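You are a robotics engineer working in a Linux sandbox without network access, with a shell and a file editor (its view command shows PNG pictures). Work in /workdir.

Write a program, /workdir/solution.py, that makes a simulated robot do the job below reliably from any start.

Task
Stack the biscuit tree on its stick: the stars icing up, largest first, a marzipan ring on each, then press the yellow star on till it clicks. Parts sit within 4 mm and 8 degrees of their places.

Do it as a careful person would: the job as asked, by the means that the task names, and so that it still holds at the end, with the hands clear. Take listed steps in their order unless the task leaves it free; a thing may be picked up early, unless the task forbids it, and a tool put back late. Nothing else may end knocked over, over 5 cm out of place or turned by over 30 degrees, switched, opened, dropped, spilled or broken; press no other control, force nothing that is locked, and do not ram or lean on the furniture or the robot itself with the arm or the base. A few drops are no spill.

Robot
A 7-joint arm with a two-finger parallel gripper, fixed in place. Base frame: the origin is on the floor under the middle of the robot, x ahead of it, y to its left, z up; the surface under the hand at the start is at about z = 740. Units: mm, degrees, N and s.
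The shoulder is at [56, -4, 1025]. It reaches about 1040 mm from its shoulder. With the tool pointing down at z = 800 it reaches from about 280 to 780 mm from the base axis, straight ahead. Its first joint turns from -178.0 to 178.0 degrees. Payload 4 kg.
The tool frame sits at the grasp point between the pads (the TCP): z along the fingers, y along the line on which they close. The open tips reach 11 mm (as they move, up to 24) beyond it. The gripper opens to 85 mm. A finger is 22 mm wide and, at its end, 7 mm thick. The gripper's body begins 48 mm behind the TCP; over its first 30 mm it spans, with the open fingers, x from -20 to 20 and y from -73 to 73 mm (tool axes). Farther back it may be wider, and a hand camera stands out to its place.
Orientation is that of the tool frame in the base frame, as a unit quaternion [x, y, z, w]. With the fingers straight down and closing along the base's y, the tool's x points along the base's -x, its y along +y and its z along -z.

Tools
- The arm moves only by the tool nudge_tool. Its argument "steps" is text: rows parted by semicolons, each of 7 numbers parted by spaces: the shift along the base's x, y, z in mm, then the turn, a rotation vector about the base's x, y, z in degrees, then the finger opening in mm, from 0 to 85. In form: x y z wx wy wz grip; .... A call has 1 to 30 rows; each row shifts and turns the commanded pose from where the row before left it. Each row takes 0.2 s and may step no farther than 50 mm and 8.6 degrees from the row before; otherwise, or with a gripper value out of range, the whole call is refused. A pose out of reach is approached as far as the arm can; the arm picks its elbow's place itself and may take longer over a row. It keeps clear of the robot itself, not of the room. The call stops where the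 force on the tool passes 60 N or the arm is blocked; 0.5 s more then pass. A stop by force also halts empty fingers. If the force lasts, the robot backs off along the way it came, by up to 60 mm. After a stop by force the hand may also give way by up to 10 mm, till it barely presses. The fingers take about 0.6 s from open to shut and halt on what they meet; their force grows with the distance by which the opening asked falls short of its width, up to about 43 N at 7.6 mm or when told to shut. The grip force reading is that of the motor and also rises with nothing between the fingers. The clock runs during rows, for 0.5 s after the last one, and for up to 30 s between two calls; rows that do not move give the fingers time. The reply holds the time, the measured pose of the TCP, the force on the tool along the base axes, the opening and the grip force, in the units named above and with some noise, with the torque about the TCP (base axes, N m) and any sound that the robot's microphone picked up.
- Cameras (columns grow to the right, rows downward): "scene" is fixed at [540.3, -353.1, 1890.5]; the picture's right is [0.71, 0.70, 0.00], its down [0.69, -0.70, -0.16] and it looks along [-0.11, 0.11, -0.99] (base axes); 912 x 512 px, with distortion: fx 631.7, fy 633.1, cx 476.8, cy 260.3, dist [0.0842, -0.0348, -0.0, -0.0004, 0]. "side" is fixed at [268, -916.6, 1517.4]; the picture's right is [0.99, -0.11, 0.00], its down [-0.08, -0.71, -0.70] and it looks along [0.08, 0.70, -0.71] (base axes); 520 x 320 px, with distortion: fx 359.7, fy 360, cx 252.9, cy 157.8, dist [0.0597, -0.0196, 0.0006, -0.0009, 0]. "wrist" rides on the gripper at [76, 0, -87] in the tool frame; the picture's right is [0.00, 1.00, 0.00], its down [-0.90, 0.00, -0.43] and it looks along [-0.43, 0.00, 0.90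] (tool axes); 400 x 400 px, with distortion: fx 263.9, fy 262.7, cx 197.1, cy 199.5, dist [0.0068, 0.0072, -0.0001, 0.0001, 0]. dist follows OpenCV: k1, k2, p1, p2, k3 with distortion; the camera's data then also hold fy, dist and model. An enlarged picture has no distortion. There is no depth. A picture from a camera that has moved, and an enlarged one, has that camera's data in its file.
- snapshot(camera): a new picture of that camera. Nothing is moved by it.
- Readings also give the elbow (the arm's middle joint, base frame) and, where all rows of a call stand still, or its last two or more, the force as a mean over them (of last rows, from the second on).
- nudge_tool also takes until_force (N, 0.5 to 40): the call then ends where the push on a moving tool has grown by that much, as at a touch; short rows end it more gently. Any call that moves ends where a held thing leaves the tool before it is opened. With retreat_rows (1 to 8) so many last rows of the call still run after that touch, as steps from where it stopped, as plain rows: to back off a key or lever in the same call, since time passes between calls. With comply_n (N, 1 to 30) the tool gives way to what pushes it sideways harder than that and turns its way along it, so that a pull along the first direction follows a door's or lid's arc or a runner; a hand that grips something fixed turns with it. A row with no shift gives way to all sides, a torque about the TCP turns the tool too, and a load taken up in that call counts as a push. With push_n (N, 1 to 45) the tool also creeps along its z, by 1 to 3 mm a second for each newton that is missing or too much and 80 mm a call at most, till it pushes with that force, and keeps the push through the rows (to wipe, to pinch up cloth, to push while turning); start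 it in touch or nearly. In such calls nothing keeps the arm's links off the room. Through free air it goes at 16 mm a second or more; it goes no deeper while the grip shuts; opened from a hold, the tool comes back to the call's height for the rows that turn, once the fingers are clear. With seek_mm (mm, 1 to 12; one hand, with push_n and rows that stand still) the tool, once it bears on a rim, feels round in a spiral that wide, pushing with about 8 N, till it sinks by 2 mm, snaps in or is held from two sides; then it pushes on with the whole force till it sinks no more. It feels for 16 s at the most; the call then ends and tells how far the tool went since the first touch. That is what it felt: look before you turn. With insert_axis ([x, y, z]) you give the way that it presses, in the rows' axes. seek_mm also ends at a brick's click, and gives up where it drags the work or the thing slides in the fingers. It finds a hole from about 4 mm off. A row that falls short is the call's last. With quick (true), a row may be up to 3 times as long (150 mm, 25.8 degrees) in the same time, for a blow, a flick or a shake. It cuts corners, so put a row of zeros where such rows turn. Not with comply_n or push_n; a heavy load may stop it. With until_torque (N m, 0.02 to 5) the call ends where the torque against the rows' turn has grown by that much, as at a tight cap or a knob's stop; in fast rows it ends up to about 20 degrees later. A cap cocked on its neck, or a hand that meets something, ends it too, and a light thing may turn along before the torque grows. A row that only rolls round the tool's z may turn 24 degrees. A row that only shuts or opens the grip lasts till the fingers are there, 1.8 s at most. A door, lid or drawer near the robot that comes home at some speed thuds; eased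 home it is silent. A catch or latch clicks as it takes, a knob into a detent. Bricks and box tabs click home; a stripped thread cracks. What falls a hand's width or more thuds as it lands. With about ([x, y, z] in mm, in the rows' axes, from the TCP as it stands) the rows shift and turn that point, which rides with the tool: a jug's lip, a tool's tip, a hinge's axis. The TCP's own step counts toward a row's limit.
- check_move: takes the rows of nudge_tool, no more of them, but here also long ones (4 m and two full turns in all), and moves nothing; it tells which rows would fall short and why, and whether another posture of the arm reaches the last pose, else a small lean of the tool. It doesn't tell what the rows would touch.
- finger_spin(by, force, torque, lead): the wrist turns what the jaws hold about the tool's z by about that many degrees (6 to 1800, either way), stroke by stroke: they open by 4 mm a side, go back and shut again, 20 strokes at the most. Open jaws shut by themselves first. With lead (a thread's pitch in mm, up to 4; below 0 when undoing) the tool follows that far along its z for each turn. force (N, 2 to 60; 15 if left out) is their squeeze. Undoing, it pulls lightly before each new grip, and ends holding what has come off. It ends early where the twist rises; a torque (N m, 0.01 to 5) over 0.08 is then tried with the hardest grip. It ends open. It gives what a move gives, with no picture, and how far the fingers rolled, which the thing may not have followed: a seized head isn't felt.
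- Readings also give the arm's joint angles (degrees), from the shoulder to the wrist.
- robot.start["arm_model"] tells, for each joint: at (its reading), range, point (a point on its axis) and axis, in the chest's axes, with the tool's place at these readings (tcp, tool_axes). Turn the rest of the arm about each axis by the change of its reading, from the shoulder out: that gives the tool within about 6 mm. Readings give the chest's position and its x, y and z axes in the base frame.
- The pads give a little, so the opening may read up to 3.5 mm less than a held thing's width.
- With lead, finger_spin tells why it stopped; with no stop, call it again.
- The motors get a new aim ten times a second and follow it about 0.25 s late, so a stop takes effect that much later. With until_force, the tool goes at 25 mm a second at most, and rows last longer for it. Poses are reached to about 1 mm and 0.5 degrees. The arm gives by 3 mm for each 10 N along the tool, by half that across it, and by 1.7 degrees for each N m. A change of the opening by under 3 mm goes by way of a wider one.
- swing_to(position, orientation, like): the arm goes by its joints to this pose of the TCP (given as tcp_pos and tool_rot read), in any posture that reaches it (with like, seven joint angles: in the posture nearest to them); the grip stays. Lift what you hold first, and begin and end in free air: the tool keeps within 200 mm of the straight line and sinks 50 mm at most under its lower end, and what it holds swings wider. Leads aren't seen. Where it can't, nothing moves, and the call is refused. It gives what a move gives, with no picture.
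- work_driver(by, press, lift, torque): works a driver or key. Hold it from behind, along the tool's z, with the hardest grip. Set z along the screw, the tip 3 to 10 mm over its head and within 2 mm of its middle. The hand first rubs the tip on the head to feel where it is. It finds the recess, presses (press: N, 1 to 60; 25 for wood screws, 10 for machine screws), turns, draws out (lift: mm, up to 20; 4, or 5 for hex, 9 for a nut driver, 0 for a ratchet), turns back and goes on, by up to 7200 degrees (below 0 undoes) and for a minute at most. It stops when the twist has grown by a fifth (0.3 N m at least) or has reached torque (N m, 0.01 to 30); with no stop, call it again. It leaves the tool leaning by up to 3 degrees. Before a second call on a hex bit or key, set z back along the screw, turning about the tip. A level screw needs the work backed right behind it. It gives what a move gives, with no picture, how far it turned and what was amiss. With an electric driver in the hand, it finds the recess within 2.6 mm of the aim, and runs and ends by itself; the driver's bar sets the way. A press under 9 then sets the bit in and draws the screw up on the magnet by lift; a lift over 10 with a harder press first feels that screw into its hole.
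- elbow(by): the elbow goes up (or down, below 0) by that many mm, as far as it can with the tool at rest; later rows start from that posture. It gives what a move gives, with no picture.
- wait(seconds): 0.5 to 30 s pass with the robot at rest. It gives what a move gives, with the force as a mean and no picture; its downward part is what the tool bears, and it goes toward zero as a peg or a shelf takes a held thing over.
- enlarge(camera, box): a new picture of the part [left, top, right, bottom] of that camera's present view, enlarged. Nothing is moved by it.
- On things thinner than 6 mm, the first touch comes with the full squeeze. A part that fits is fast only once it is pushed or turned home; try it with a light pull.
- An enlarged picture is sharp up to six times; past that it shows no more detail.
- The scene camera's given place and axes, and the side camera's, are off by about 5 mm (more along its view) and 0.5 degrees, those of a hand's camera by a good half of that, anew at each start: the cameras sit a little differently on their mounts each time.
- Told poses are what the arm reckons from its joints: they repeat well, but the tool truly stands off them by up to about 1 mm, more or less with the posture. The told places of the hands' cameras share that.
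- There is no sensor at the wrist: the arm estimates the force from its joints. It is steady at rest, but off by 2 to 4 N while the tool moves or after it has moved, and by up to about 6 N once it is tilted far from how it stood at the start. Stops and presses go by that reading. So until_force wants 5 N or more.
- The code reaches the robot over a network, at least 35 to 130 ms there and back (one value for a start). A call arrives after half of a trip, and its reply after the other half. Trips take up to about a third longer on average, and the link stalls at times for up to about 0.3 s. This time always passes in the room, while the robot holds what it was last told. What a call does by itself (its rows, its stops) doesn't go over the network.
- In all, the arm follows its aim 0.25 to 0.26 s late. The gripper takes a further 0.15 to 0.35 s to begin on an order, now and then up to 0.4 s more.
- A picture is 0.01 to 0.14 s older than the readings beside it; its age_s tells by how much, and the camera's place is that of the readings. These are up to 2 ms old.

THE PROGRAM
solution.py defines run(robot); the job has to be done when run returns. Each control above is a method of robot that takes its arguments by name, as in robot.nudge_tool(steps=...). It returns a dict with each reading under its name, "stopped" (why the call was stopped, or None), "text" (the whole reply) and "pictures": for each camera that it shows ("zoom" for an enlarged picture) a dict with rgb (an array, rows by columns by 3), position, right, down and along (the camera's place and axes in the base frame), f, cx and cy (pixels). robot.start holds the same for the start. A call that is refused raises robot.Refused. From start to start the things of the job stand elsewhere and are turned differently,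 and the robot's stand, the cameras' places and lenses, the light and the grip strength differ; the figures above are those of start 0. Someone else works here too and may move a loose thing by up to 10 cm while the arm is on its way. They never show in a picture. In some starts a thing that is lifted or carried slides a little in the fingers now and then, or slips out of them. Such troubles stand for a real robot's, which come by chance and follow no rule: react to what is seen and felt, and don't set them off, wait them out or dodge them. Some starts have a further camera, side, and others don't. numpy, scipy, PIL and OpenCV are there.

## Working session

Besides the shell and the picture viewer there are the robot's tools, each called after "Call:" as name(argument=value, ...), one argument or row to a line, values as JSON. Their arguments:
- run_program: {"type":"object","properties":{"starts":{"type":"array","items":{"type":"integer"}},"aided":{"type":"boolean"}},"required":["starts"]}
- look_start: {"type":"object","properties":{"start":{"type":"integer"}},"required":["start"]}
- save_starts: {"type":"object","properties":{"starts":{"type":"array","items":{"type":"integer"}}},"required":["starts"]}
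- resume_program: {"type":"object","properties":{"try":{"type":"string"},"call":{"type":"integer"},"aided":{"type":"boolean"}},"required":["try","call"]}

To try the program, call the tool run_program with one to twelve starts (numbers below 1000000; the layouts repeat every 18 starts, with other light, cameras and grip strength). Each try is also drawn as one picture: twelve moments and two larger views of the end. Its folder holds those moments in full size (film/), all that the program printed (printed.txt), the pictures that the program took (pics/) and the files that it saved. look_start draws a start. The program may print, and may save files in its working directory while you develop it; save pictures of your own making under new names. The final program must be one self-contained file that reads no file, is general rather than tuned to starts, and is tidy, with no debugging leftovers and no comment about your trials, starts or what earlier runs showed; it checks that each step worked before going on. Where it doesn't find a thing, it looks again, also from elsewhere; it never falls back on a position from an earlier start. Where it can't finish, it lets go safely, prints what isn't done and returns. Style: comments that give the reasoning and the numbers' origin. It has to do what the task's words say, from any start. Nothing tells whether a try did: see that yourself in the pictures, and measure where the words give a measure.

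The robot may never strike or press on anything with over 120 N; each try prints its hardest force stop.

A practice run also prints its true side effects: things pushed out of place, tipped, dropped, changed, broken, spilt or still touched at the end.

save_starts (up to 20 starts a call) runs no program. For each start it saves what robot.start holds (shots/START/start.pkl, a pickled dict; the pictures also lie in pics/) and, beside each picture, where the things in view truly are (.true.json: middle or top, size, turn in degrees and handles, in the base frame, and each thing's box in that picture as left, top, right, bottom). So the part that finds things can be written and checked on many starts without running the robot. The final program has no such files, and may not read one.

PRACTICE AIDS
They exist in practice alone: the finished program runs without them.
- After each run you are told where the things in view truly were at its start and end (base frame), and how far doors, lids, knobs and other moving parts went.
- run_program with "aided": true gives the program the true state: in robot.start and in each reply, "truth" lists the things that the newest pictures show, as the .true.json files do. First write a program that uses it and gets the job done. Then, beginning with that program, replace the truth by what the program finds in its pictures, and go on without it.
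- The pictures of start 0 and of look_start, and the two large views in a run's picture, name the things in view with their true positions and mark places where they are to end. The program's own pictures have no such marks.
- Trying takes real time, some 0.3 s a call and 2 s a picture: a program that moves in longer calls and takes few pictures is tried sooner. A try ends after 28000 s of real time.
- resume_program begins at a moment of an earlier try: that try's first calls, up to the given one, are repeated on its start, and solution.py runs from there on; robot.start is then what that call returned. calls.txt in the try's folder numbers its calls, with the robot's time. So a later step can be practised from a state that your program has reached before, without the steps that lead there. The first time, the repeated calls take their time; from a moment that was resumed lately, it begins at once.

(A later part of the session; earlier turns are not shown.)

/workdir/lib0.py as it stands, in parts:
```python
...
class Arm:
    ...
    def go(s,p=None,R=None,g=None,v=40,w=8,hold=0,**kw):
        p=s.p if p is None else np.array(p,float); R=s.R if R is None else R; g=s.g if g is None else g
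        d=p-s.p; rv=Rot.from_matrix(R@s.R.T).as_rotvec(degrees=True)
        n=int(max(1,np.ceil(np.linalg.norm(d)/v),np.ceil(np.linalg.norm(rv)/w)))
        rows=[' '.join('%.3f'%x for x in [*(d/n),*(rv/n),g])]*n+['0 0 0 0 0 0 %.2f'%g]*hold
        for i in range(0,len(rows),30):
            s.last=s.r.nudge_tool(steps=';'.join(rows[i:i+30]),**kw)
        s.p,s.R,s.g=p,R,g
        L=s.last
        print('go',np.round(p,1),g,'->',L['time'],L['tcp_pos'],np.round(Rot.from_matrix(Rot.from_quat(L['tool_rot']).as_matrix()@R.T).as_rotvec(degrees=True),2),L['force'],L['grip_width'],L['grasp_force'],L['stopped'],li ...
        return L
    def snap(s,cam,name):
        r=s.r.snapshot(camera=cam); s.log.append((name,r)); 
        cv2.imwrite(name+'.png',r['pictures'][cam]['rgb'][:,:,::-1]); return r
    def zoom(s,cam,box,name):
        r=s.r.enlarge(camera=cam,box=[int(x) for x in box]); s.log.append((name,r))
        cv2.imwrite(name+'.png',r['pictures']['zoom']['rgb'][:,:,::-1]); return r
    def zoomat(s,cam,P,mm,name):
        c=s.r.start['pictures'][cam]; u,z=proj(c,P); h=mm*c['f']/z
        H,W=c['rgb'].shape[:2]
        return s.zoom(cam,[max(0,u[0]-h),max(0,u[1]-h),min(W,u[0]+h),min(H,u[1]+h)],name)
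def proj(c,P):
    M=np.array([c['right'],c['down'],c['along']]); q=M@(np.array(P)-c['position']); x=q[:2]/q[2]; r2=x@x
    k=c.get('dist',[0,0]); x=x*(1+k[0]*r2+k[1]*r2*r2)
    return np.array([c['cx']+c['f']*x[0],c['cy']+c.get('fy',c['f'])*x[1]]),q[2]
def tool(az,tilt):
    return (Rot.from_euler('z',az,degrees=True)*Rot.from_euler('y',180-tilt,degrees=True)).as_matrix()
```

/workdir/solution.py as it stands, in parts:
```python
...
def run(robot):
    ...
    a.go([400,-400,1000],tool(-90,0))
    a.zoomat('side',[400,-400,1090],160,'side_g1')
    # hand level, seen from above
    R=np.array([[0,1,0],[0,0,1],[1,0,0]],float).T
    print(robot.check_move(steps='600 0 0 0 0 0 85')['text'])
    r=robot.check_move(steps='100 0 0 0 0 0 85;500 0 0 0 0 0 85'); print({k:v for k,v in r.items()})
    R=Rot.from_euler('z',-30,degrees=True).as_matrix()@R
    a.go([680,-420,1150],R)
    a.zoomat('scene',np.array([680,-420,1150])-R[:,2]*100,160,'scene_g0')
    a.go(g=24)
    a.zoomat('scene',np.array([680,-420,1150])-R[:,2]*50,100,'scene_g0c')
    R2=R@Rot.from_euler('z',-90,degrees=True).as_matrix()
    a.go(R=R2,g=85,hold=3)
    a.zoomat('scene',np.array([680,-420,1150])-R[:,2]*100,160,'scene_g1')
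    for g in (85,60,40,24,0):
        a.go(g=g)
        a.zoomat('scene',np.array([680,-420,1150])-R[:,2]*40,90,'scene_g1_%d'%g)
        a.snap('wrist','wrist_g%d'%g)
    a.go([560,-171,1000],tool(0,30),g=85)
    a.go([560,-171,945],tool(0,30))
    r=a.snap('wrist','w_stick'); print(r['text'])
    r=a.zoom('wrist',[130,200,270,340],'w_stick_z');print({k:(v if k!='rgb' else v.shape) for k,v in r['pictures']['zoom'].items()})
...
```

View /workdir/v/a.jpg

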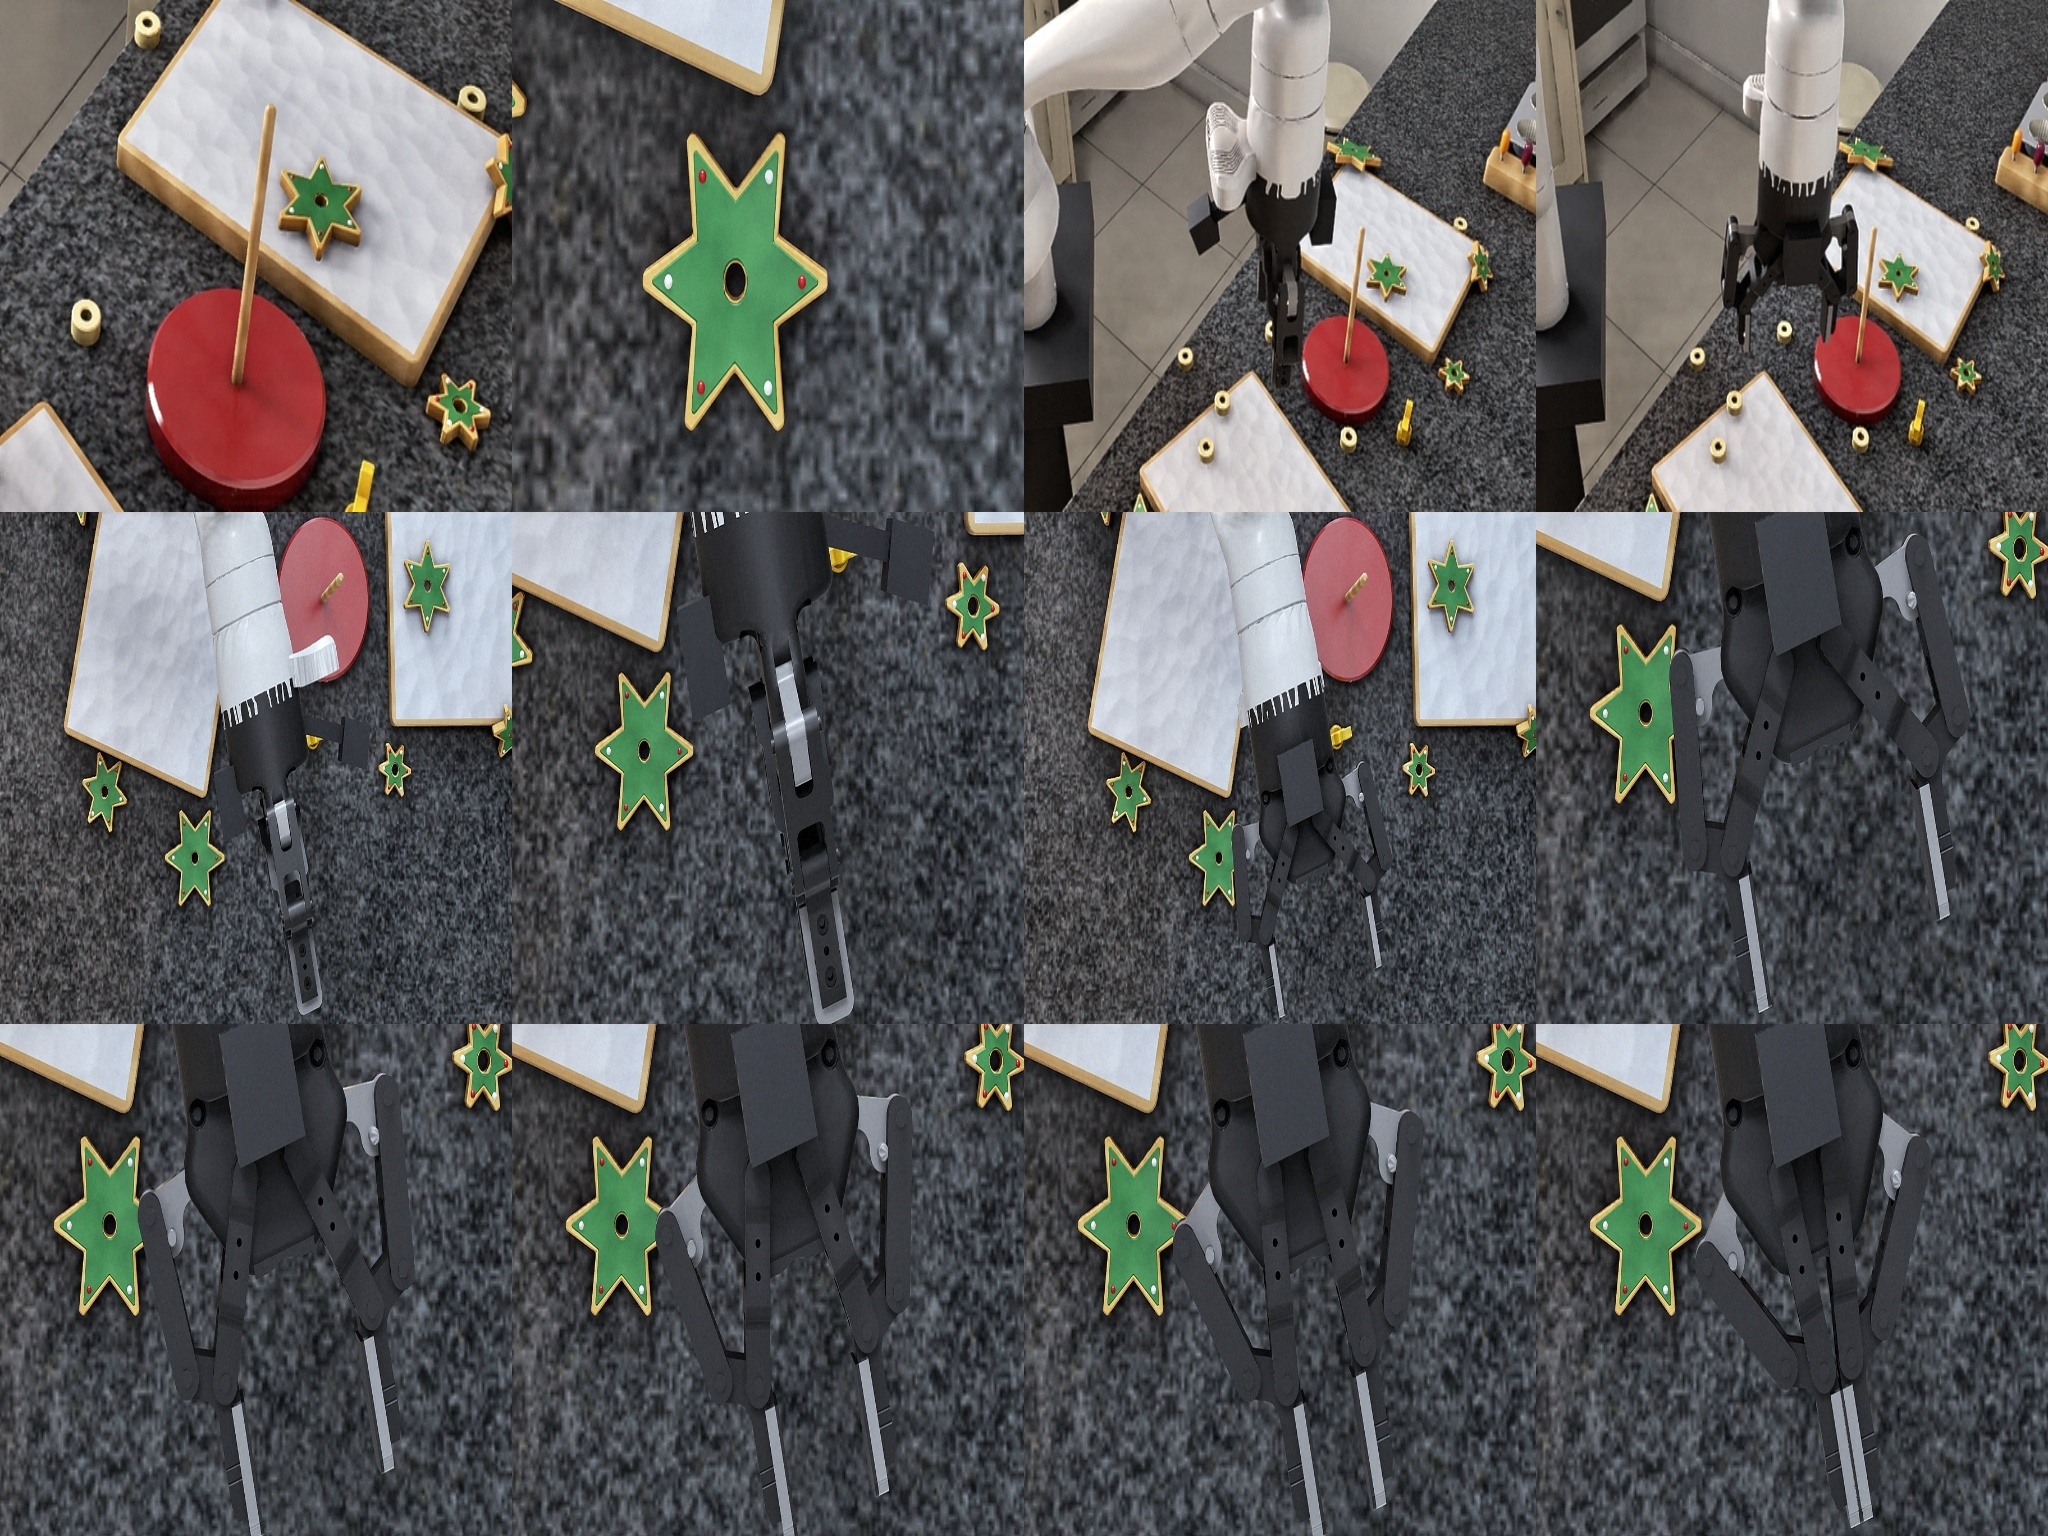

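View /workdir/v/b.jpg

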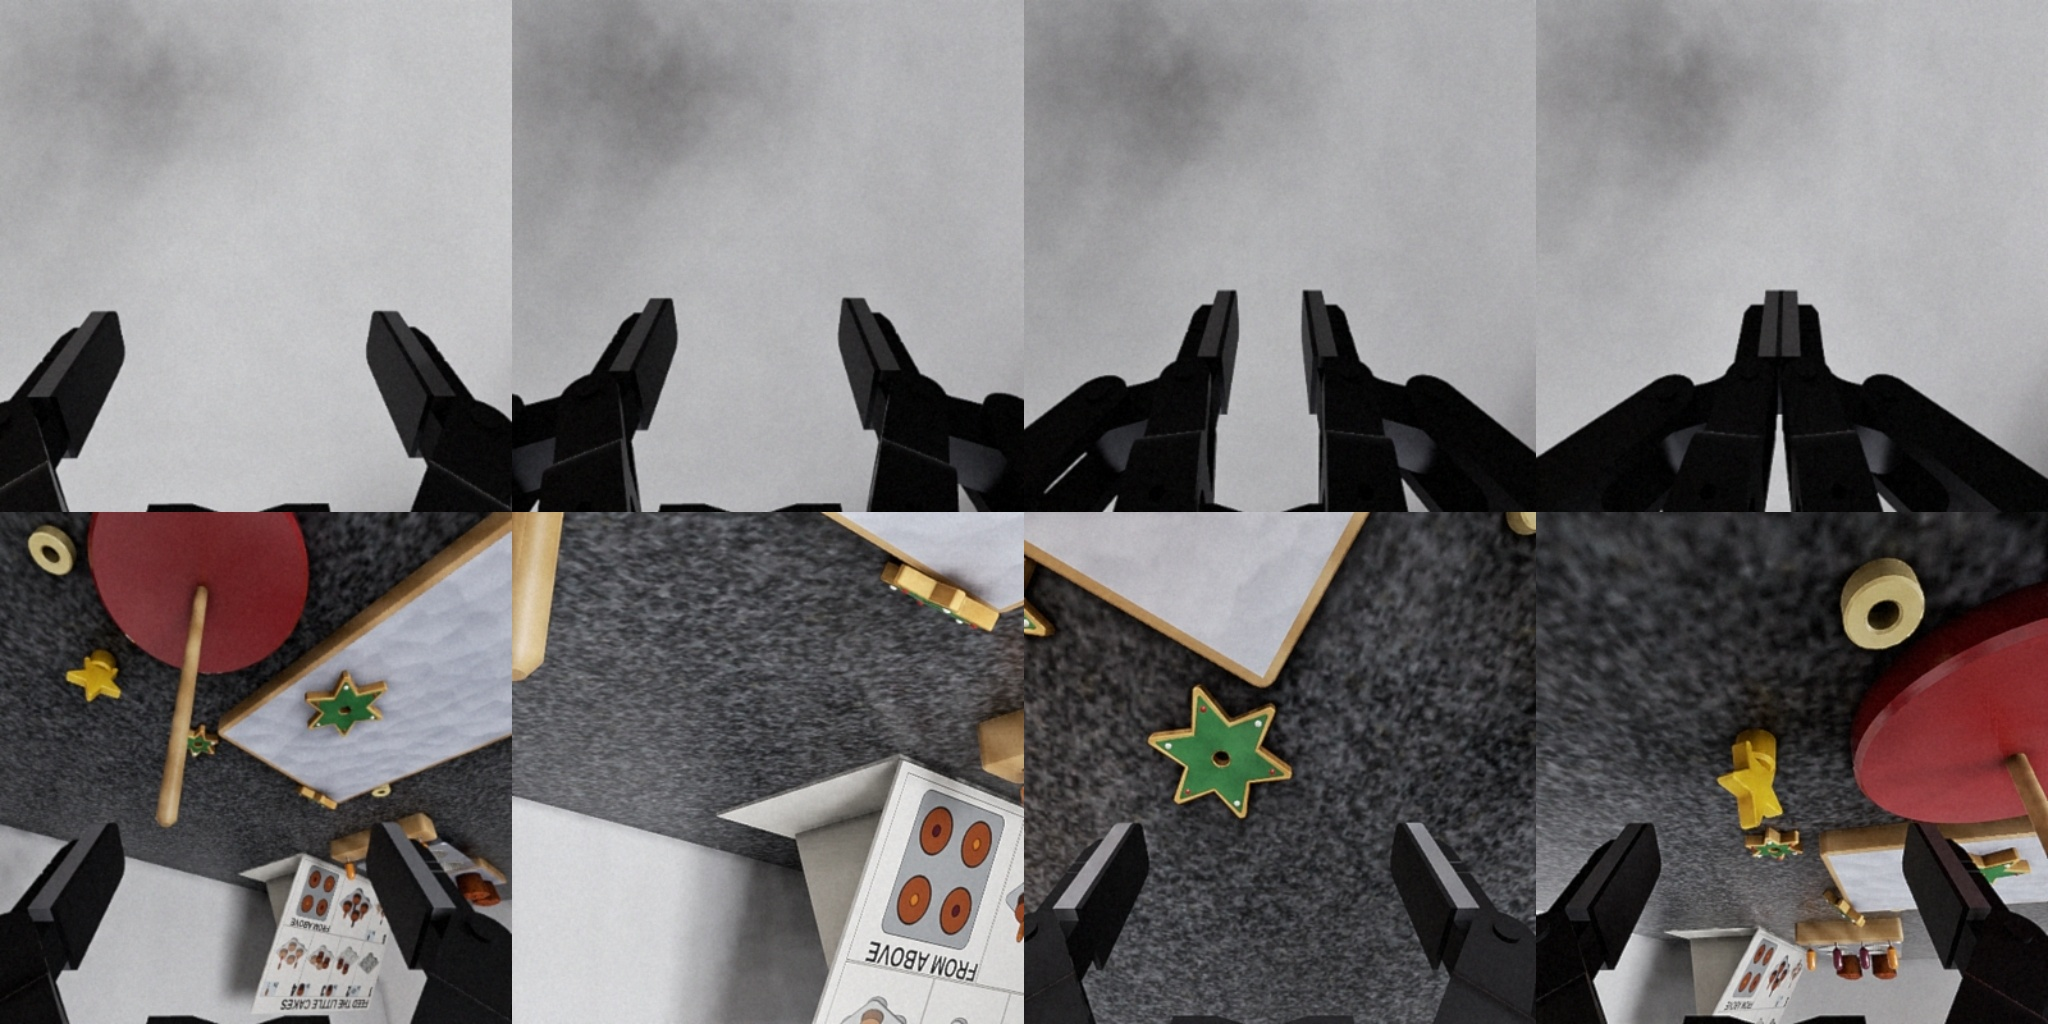

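```bash
cd /workdir; cat > t1.py <<'EOF'
from lib0 import *
log=dict(pickle.load(open('runs/002_start0/log.pkl','rb')))
R=np.array([[0,1,0],[0,0,1],[1,0,0]],float).T
R=Rot.from_euler('z',-30,degrees=True).as_matrix()@R
R2=R@Rot.from_euler('z',-90,degrees=True).as_matrix()
p=np.array([687.4,-390,1153.4])
def rect(c,o,ex,ey,xr,yr,s):
    X,Y=np.meshgrid(np.arange(xr[0],xr[1],1/s),np.arange(yr[0],yr[1],1/s))
    P=o+X[...,None]*ex+Y[...,None]*ey-c['position']
    z=P@c['along']; u=c['cx']+c['f']*(P@c['right'])/z; v=c['cy']+c['f']*(P@c['down'])/z
    im=cv2.remap(c['rgb'][:,:,::-1],u.astype('f4'),v.astype('f4'),1)
    im=(255*(im/255.)**0.6).astype('u1')
    for x in range(-300,300,20):
        cv2.line(im,(int((x-xr[0])*s),0),(int((x-xr[0])*s),9999),(0,200,255),1); cv2.putText(im,str(x),(int((x-xr[0])*s)+2,12),0,.45,(0,0,255))
        cv2.line(im,(0,int((x-yr[0])*s)),(9999,int((x-yr[0])*s)),(0,200,255),1); cv2.putText(im,str(x),(0,int((x-yr[0])*s)-2),0,.45,(0,0,255))
    return im
Z=lambda n:log[n]['pictures']['zoom']
a=rect(Z('scene_g0'),p,R[:,2],R[:,0],(-240,40),(-70,110),4)
b=rect(Z('scene_g1'),p,R2[:,2],R2[:,1],(-240,40),(-80,80),4)
cv2.imwrite('v/a.jpg',np.vstack([a,b]))
EOF
python3 t1.py
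```

```text
(no output)
```

View /workdir/v/a.jpg

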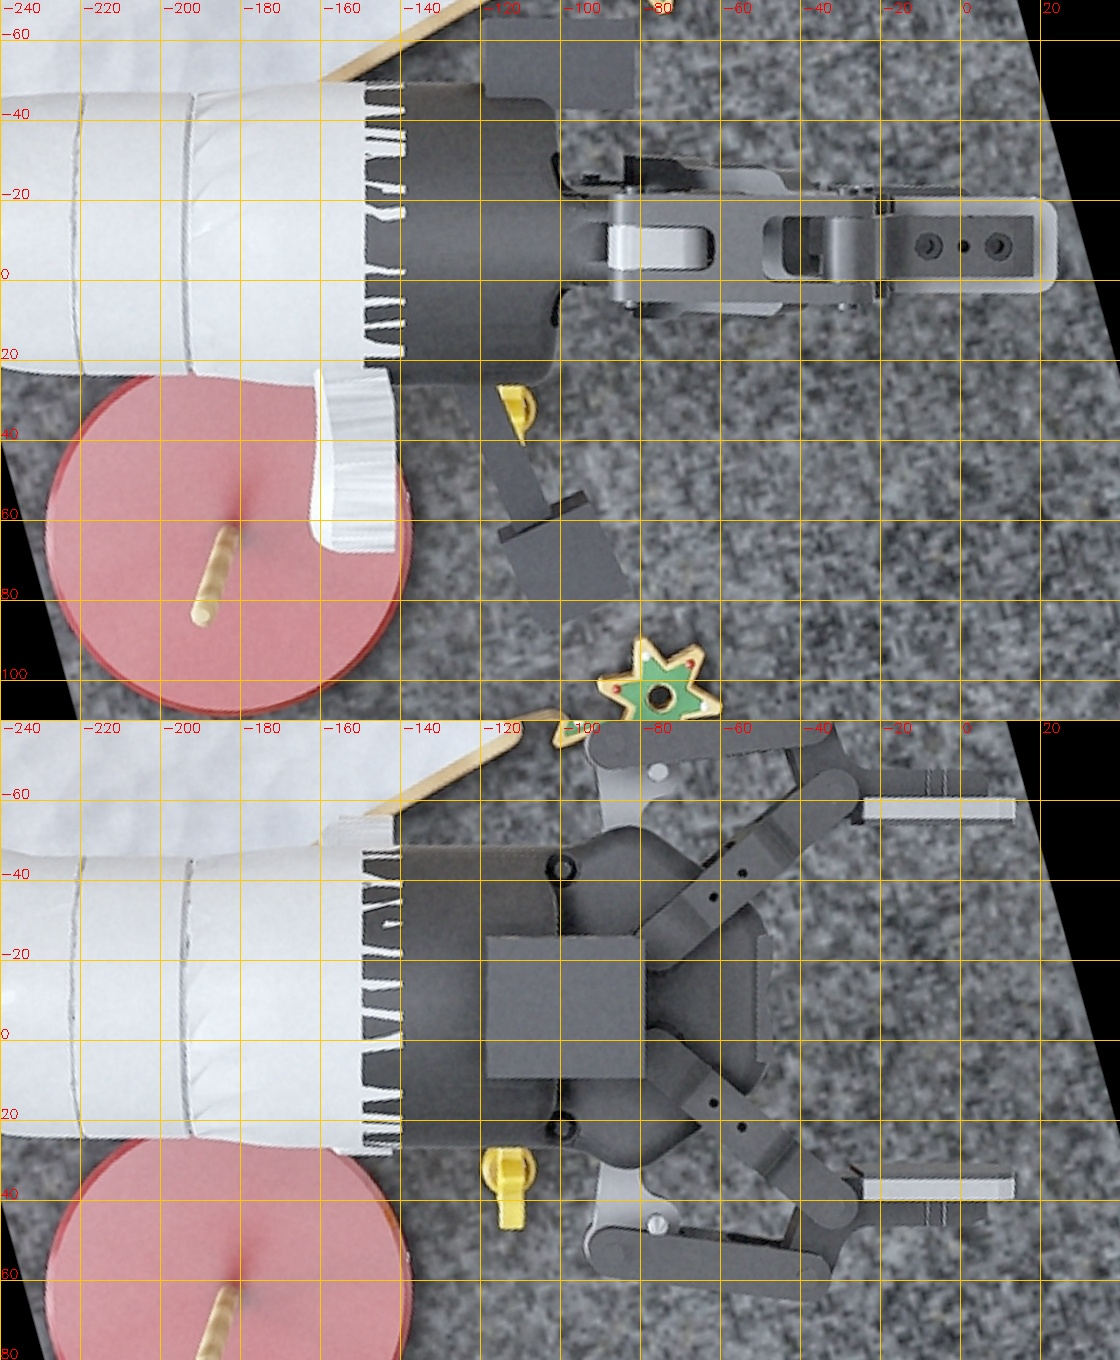

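```bash
cd /workdir; cat >> lib0.py <<'EOF'
def Rz(a): return Rot.from_euler('z',a,degrees=True).as_matrix()
def Ry(a): return Rot.from_euler('y',a,degrees=True).as_matrix()
def wrap(a): return (a+180)%360-180
def ik(p,R):
    S=np.array([60,0,1024.8]);L1,L2,L3=420.8,314.3,309.5
    w=np.array(p)-L3*R[:,2]-S; d=np.linalg.norm(w)
    if d>L1+L2-1: return None
    j4=np.degrees(np.arccos((d*d-L1*L1-L2*L2)/(2*L1*L2)))
    j1=np.degrees(np.arctan2(w[1],w[0]))
    j2=np.degrees(np.arccos(w[2]/d)-np.arccos((d*d+L1*L1-L2*L2)/(2*d*L1)))
    M=(Rz(j1)@Ry(j2+j4)).T@R
    a,b,c=Rot.from_matrix(M).as_euler('ZYZ',degrees=True)
    return [j1,j2,0,j4,-a,b,wrap(180-c)]
def swing(a,p,R):
    q=ik(p,R)
    L=a.last=a.r.swing_to(position=[float(x) for x in p],orientation=Rot.from_matrix(R).as_quat().tolist(),like=[float(x) for x in q])
    a.p=np.array(p,float);a.R=R
    print('swing',np.round(p,1),np.round(q),'->',L['time'],L['tcp_pos'],L['joint angles'],L['stopped'])
def tip(g):
    return 11+np.sqrt(57.15**2-(g/2-4.9)**2)-np.sqrt(57.15**2-37.6**2)-1.0*(1-g/85)
EOF
sed -i "s/L\['stopped'\],list(L\['pictures'\]))/L['stopped'],np.round(L['joint angles']),[l for l in L['text'].split('\\\\n') if l.split(':')[0] not in ('time','tcp_pos','tool_rot','force','moment','grip_width','grasp_force','joint angles','elbow','chest position','chest axes')])/" lib0.py
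cat lib0.py > solution.py; cat >> solution.py <<'EOF'
def run(robot):
    a=Arm(robot)
    T=robot.start['truth']
    c0=robot.start['pictures']['wrist']
    cp=np.array([76,0,-87.]); cR=a.R.T@np.array([c0['right'],c0['down'],c0['along']]).T
    def wz(P,mm,name):
        M=a.R@cR; c=dict(c0,position=a.p+a.R@cp,right=M[:,0],down=M[:,1],along=M[:,2])
        u,z=proj(c,P); h=min(199,max(34,mm*c['f']/z)); u=np.clip(u,h,400-h)
        r=a.zoom('wrist',[u[0]-h,u[1]-h,u[0]+h,u[1]+h],name); r['last']=a.last
    def ws(name):
        r=a.snap('wrist',name); r['last']=a.last
    S=np.array([581,-171,927.])
    a.go([500,-20,1100])
    # over a board
    R=tool(140,-25); swing(a,np.array([400,-350,1100])-R@cp,R); ws('board'); wz(a.p+R@[0,44,0],20,'fr'); wz(a.p+R@[0,-44,0],20,'fl')
    for i,(az,t) in enumerate([(165,-25),(165,10),(80,10),(20,35),(-50,35),(-110,10)]):
        R=tool(az,t); p=np.array([581,-171,820])-(R@cR[:,2])*320-R@cp; p[2]=max(p[2],985)
        swing(a,p,R); ws('cal%d'%i); wz(S,15,'tip%d'%i)
    def look(P,name,mm):
        az=np.degrees(np.arctan2(P[1],P[0]-60)); R=tool(az+180,-25 if np.hypot(*P[:2])>520 else 0)
        p=P-(R@cR[:,2])*350-R@cp; swing(a,p,R); ws(name+'_look'); wz(P,mm,name+'_lookz')
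    def cycle(name,P,az,t,off,w,gclose,zseat,mm,az2,half):
        P=np.array(P,float); look(P,name,mm)
        R=tool(az,t); corner=P-Rz(az)@[off,0,half-1.0]
        p=corner-R@[11,0,tip(w)]
        swing(a,[p[0],p[1],1000],R)
        a.go(p+[0,0,35],g=w+14); wz(P,mm,name+'_pre')
        a.go(p,v=10)
        for k in range(2):
            e=p-a.last['tcp_pos']; a.go(a.p+e)
        wz(P,mm,name+'_at')
        h=R.T@(P-p)
        for g in gclose: a.go(g=g); 
        wz(P,mm,name+'_shut')
        a.go(p+[0,0,60],v=15); wz(a.p+R@h,mm,name+'_held')
        a.go([p[0],p[1],980])
        R2=tool(az2,t)
        a.go(S+[0,0,half+8]-R2@h,R2); wz(a.p+R2@h,mm,name+'_over'); ws(name+'_overw'); a.zoomat('scene',S,50,name+'_overs')
        a.go(S+[0,0,-15]-R2@h,R2,v=4,until_force=6); wz(a.p+R2@h,mm,name+'_in')
        a.go(np.array([*S[:2],zseat+half+1])-R2@h,R2,v=10,until_force=8); wz(a.p+R2@h,mm,name+'_down'); a.zoomat('side',S-[0,0,80],120,name+'_side')
        if a.last['stopped']: a.p=np.array(a.last['tcp_pos'])
        a.go(g=w+12); a.go(a.p-R2[:,2]*50); ws(name+'_after'); a.go([*a.p[:2],1000])
    cycle('star',[595,-459,745],164-180+30,25,30,44,[46,43,42,41],760,55,15,5)
    cycle('ring',[474,-102,746],-75,38,0,24,[24,23,22,21,0],770,22,-55,6)
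    # sugar
    P=np.array([650,-266,763.]); look(P,'sugar',35)
    R=tool(59,15); p=P+[0,0,0]-R@[0,0,tip(8)-2]
    swing(a,[p[0],p[1],1000],R); a.go(p+[0,0,50],g=30); wz(P,35,'sugar_pre'); a.go(p,v=10); a.go(g=0); wz(P,35,'sugar_shut')
    h=R.T@(P-[0,0,23]-p)
    a.go([p[0],p[1],1000]); R2=tool(20,15); a.go(S+[0,0,8]-R2@h,R2); wz(a.p+R2@h+[0,0,15],35,'sugar_over')
    for k in range(8):
        a.go(a.p-[0,0,4],v=2); 
        if a.last['force'][2]>45: break
    wz(a.p+R2@h+[0,0,15],35,'sugar_in')
    a.go(g=30); a.go(a.p+[0,0,60]); wz(S+[0,0,10],35,'sugar_end')
    a.zoomat('side',S-[0,0,80],120,'end_side')
    pickle.dump(a.log,open('log.pkl','wb'))
EOF
```

```text
(no output)
```

Call:
run_program(
  starts=[0],
  aided=true,
)

```text
start 0: the program crashed; ended at 11 s after 8 calls; force stops 0; side effects: none; picture: runs/003_start0/film.png
truly, at the start (base frame, mm): tree stand middle [581.0, -171.0, 834.0], turned -133.0 degrees; star biscuit middle [693.0, 188.0, 759.0], turned 152.0 degrees; marzipan ring middle [579.0, 142.0, 746.0], turned -81.0 degrees; star biscuit middle [238.0, -354.0, 755.0], turned 146.0 degrees; marzipan ring middle [563.0, -264.0, 746.0], turned -74.0 degrees; star biscuit middle [595.0, -459.0, 745.0], turned 164.0 degrees; marzipan ring middle [861.0, 36.0, 746.0], turned 78.0 degrees; star biscuit middle [685.0, -55.0, 763.0], turned 11.0 degrees; marzipan ring middle [341.0, -267.0, 764.0], turned -77.0 degrees; star biscuit middle [462.0, -515.0, 745.0], turned -29.0 degrees; marzipan ring middle [474.0, -102.0, 746.0], turned -86.0 degrees; star biscuit middle [858.0, -54.0, 761.0], turned -135.0 degrees; marzipan ring middle [373.0, -211.0, 764.0], turned -168.0 degrees; star biscuit middle [757.0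, -199.0, 745.0], turned -79.0 degrees; marzipan ring middle [323.0, -125.0, 746.0], turned -148.0 degrees; sugar star middle [650.0, -266.0, 763.0], turned 59.0 degrees
truly, at the end (base frame, mm): tree stand middle [581.0, -171.0, 834.0], turned -133.0 degrees; star biscuit middle [693.0, 188.0, 759.0], turned 152.0 degrees; marzipan ring middle [579.0, 142.0, 746.0], turned -81.0 degrees; star biscuit middle [238.0, -354.0, 755.0], turned 146.0 degrees; marzipan ring middle [563.0, -264.0, 746.0], turned -74.0 degrees; star biscuit middle [595.0, -459.0, 745.0], turned 164.0 degrees; marzipan ring middle [861.0, 36.0, 746.0], turned 78.0 degrees; star biscuit middle [685.0, -55.0, 763.0], turned 11.0 degrees; marzipan ring middle [341.0, -267.0, 764.0], turned -77.0 degrees; star biscuit middle [462.0, -515.0, 745.0], turned -29.0 degrees; marzipan ring middle [474.0, -102.0, 746.0], turned -86.0 degrees; star biscuit middle [858.0, -54.0, 761.0], turned -135.0 degrees; marzipan ring middle [373.0, -211.0, 764.0], turned -168.0 degrees; star biscuit middle [757.0, -199.0, 745.0], turned -79.0 degrees; marzipan ring middle [323.0, -125.0, 746.0], turned -148.0 degrees; sugar star middle [650.0, -266.0, 763.0], turned 59.0 degrees
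go [ 500.  -20. 1100.] 85 -> 1.3 [500.1, -19.9, 1100.2] [0. 0. 0.] [-0.7, 0.4, -0.4] 85.2 0.1 None [-44.  45. -94.  74.  46. 104. 142.] ["joints allow a turn about the tool's z of: [360.0, -40.0]"]
swing [ 375.4 -329.4  989. ] [-49.   9.   0. 114.  -7.  32.  14.] -> 8.4 [375.6, -329.5, 988.9] [-50.6, 8.7, -2.0, 114.4, -6.3, 32.4, 13.5] None
swing [ 552.5 -163.1 1029. ] [-19.  14.   0. 100.  -3.  42.   6.] -> 10.8 [552.9, -163.1, 1029.3] [-19.5, 13.7, 0.0, 99.4, -2.7, 42.0, 6.3] None
Traceback (most recent call last):
  File "solution.py", line 72, in run
    swing(a,p,R); ws('cal%d'%i); wz(S,15,'tip%d'%i)
    ~~~~~^^^^^^^
  File "solution.py", line 50, in swing
    L=a.last=a.r.swing_to(position=[float(x) for x in p],orientation=Rot.from_matrix(R).as_quat().tolist(),like=[float(x) for x in q])
                                                                                                                                   ^
TypeError: 'NoneType' object is not iterable
```

```bash
cd /workdir/runs/003_start0; cut -c1-330 printed.txt | head -52 | sed 's/  */ /g'
```

```text
go [ 500. -20. 1100.] 85 -> 1.3 [500.1, -19.9, 1100.2] [0. 0. 0.] [-0.7, 0.4, -0.4] 85.2 0.1 None [-44. 45. -94. 74. 46. 104. 142.] ["joints allow a turn about the tool's z of: [360.0, -40.0]"]
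swing [ 375.4 -329.4 989. ] [-49. 9. 0. 114. -7. 32. 14.] -> 8.4 [375.6, -329.5, 988.9] [-50.6, 8.7, -2.0, 114.4, -6.3, 32.4, 13.5] None
swing [ 552.5 -163.1 1029. ] [-19. 14. 0. 100. -3. 42. 6.] -> 10.8 [552.9, -163.1, 1029.3] [-19.5, 13.7, 0.0, 99.4, -2.7, 42.0, 6.3] None
Traceback (most recent call last):
 File "solution.py", line 72, in run
 swing(a,p,R); ws('cal%d'%i); wz(S,15,'tip%d'%i)
 ~~~~~^^^^^^^
 File "solution.py", line 50, in swing
 L=a.last=a.r.swing_to(position=[float(x) for x in p],orientation=Rot.from_matrix(R).as_quat().tolist(),like=[float(x) for x in q])
 ^
TypeError: 'NoneType' object is not iterable
```

```bash
cd /workdir; sed -i 's/\[(165,-25),(165,10),(80,10),(20,35),(-50,35),(-110,10)\]/[(165,-25),(165,-10),(80,10),(20,35),(-50,35),(-110,10)]/' solution.py; sed -i "s/'chest position','chest axes')/'chest position','chest axes',\"joints allow a turn about the tool's z of\")/" solution.py lib0.py
```

```text
(no output)
```

Call:
run_program(
  starts=[0],
  aided=true,
)

```text
start 0: the program ran to its end; ended at 133 s after 111 calls; force stops 0; side effects: tree ring4 broken; picture: runs/004_start0/film.png
truly, at the start (base frame, mm): tree stand middle [581.0, -171.0, 834.0], turned -133.0 degrees; star biscuit middle [693.0, 188.0, 759.0], turned 152.0 degrees; marzipan ring middle [579.0, 142.0, 746.0], turned -81.0 degrees; star biscuit middle [238.0, -354.0, 755.0], turned 146.0 degrees; marzipan ring middle [563.0, -264.0, 746.0], turned -74.0 degrees; star biscuit middle [595.0, -459.0, 745.0], turned 164.0 degrees; marzipan ring middle [861.0, 36.0, 746.0], turned 78.0 degrees; star biscuit middle [685.0, -55.0, 763.0], turned 11.0 degrees; marzipan ring middle [341.0, -267.0, 764.0], turned -77.0 degrees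; star biscuit middle [462.0, -515.0, 745.0], turned -29.0 degrees; marzipan ring middle [474.0, -102.0, 746.0], turned -86.0 degrees; star biscuit middle [858.0, -54.0, 761.0], turned -135.0 degrees; marzipan ring middle [373.0, -211.0, 764.0], turned -168.0 degrees; star biscuit middle [757.0, -199.0, 745.0], turned -79.0 degrees; marzipan ring middle [323.0, -125.0, 746.0], turned -148.0 degrees; sugar star middle [650.0, -266.0, 763.0], turned 59.0 degrees
truly, at the end (base frame, mm): tree stand middle [581.0, -171.0, 834.0], turned -133.0 degrees; star biscuit middle [693.0, 188.0, 759.0], turned 152.0 degrees; marzipan ring middle [579.0, 142.0, 746.0], turned -81.0 degrees; star biscuit middle [238.0, -354.0, 755.0], turned 146.0 degrees; marzipan ring middle [563.0, -264.0, 746.0], turned -74.0 degrees; star biscuit middle [571.0, -466.0, 745.0], turned 156.0 degrees; marzipan ring middle [861.0, 36.0, 746.0], turned 78.0 degrees; star biscuit middle [685.0, -55.0, 763.0], turned 11.0 degrees; marzipan ring middle [341.0, -267.0, 764.0], turned -77.0 degrees; star biscuit middle [462.0, -515.0, 745.0], turned -29.0 degrees; marzipan ring middle [581.0, -171.0, 909.0], turned -56.0 degrees; star biscuit middle [858.0, -54.0, 761.0], turned -135.0 degrees; marzipan ring middle [373.0, -210.0, 764.0], turned -168.0 degrees; star biscuit middle [757.0, -199.0, 745.0], turned -79.0 degrees; marzipan ring middle [323.0, -125.0, 746.0], turned -148.0 degrees; sugar star middle [581.0, -171.0, 939.0], turned 20.0 degrees
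 [647.4, -271.0, 1000.1] [-31.4, 51.6, 1.7, 36.0, -16.2, 92.9, -89.2] None
go [ 647.  -270.9  834.4] 30 -> 116.2 [647.4, -270.9, 835.2] [-0.03  0.19  0.09] [0.3, 3.1, 0.9] 30.0 0.0 None [-32.  57.  -1.  55. -16.  69. -83.] []
go [ 647.  -270.9  784.4] 30 -> 117.8 [647.3, -270.8, 784.2] [-0.03  0.19  0.09] [-1.1, 2.6, 1.3] 30.0 0.1 None [-32.  61.  -1.  58. -16.  63. -82.] []
go [ 647.  -270.9  784.4] 0 -> 119.0 [647.3, -270.8, 784.4] [-0.03  0.19  0.09] [-0.9, 2.6, 1.7] 9.2 43.0 None [-32.  60.  -1.  58. -16.  63. -82.] ['mean force: [-1.01, 2.89, 1.56]']
go [ 647.  -270.9 1000. ] 0 -> 121.0 [646.2, -271.3, 1000.0] [-0.06  0.05 -0.03] [-1.7, 2.0, 0.5] 9.2 43.2 None [-32.  51.   2.  37. -16.  92. -89.] []
go [ 575.6 -173.   979.4] 0 -> 122.6 [575.1, -173.6, 980.6] [-0.25 -0.33 -0.06] [0.9, -0.2, 3.5] 9.2 42.9 None [ -19.   27.    8.   86.  -17.   58. -126.] []
go [ 575.6 -173.   975.4] 0 -> 123.6 [575.3, -172.2, 976.3] [-0.17 -0.2   0.07] [1.0, 1.4, 1.0] 9.2 42.9 None [ -19.   27.    8.   86.  -17.   57. -126.] []
go [ 575.6 -173.   971.4] 0 -> 124.6 [575.9, -172.8, 972.1] [-0.08 -0.07  0.09] [1.3, 1.8, 1.6] 9.2 43.2 None [ -19.   28.    8.   86.  -17.   57. -125.] []
go [ 575.6 -173.   967.4] 0 -> 125.5 [575.9, -172.9, 968.5] [-0.17 -0.2   0.07] [1.5, 2.9, 3.6] 9.2 42.8 None [ -19.   28.    8.   87.  -18.   56. -125.] []
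go [ 575.6 -173.   963.4] 0 -> 126.5 [576.0, -173.1, 963.8] [-0.26 -0.34  0.06] [2.0, 1.8, 0.9] 9.2 43.1 None [ -19.   28.    8.   87.  -18.   55. -125.] []
go [ 575.6 -173.   959.4] 0 -> 127.5 [576.0, -173.6, 959.8] [-0.11 -0.42 -0.04] [0.6, 2.6, 1.9] 9.2 43.1 None [ -20.   28.    8.   88.  -18.   55. -124.] ['heard: snap']
go [ 575.6 -173.   955.4] 0 -> 128.4 [575.9, -173.6, 959.8] [-0.02 -0.41  0.08] [-0.5, 2.1, 6.4] 8.8 43.1 None [ -20.   28.    8.   88.  -18.   55. -124.] []
go [ 575.6 -173.   951.4] 0 -> 129.4 [575.9, -173.7, 959.8] [-0.01 -0.52  0.19] [-2.0, 2.8, 12.9] 8.8 42.5 None [ -20.   28.    8.   88.  -18.   54. -124.] []
go [ 575.6 -173.   947.4] 0 -> 130.3 [575.9, -173.6, 959.8] [-0.11 -0.54  0.07] [-3.5, 3.5, 18.4] 8.8 43.0 None [ -20.   28.    8.   88.  -18.   54. -124.] []
go [ 575.6 -173.   947.4] 30 -> 132.0 [576.2, -173.9, 959.4] [-0.11 -0.54  0.07] [-1.4, 4.0, -0.3] 30.4 0.0 None [ -20.   28.    8.   88.  -18.   54. -124.] ['mean force: [-0.93, 3.59, -0.11]']
go [ 575.6 -173.  1007.4] 30 -> 132.9 [575.5, -172.8, 1007.9] [-0.12  0.15  0.1 ] [-0.8, 3.3, 0.1] 30.4 0.1 None [ -18.   26.    9.   82.  -17.   63. -127.] []
```

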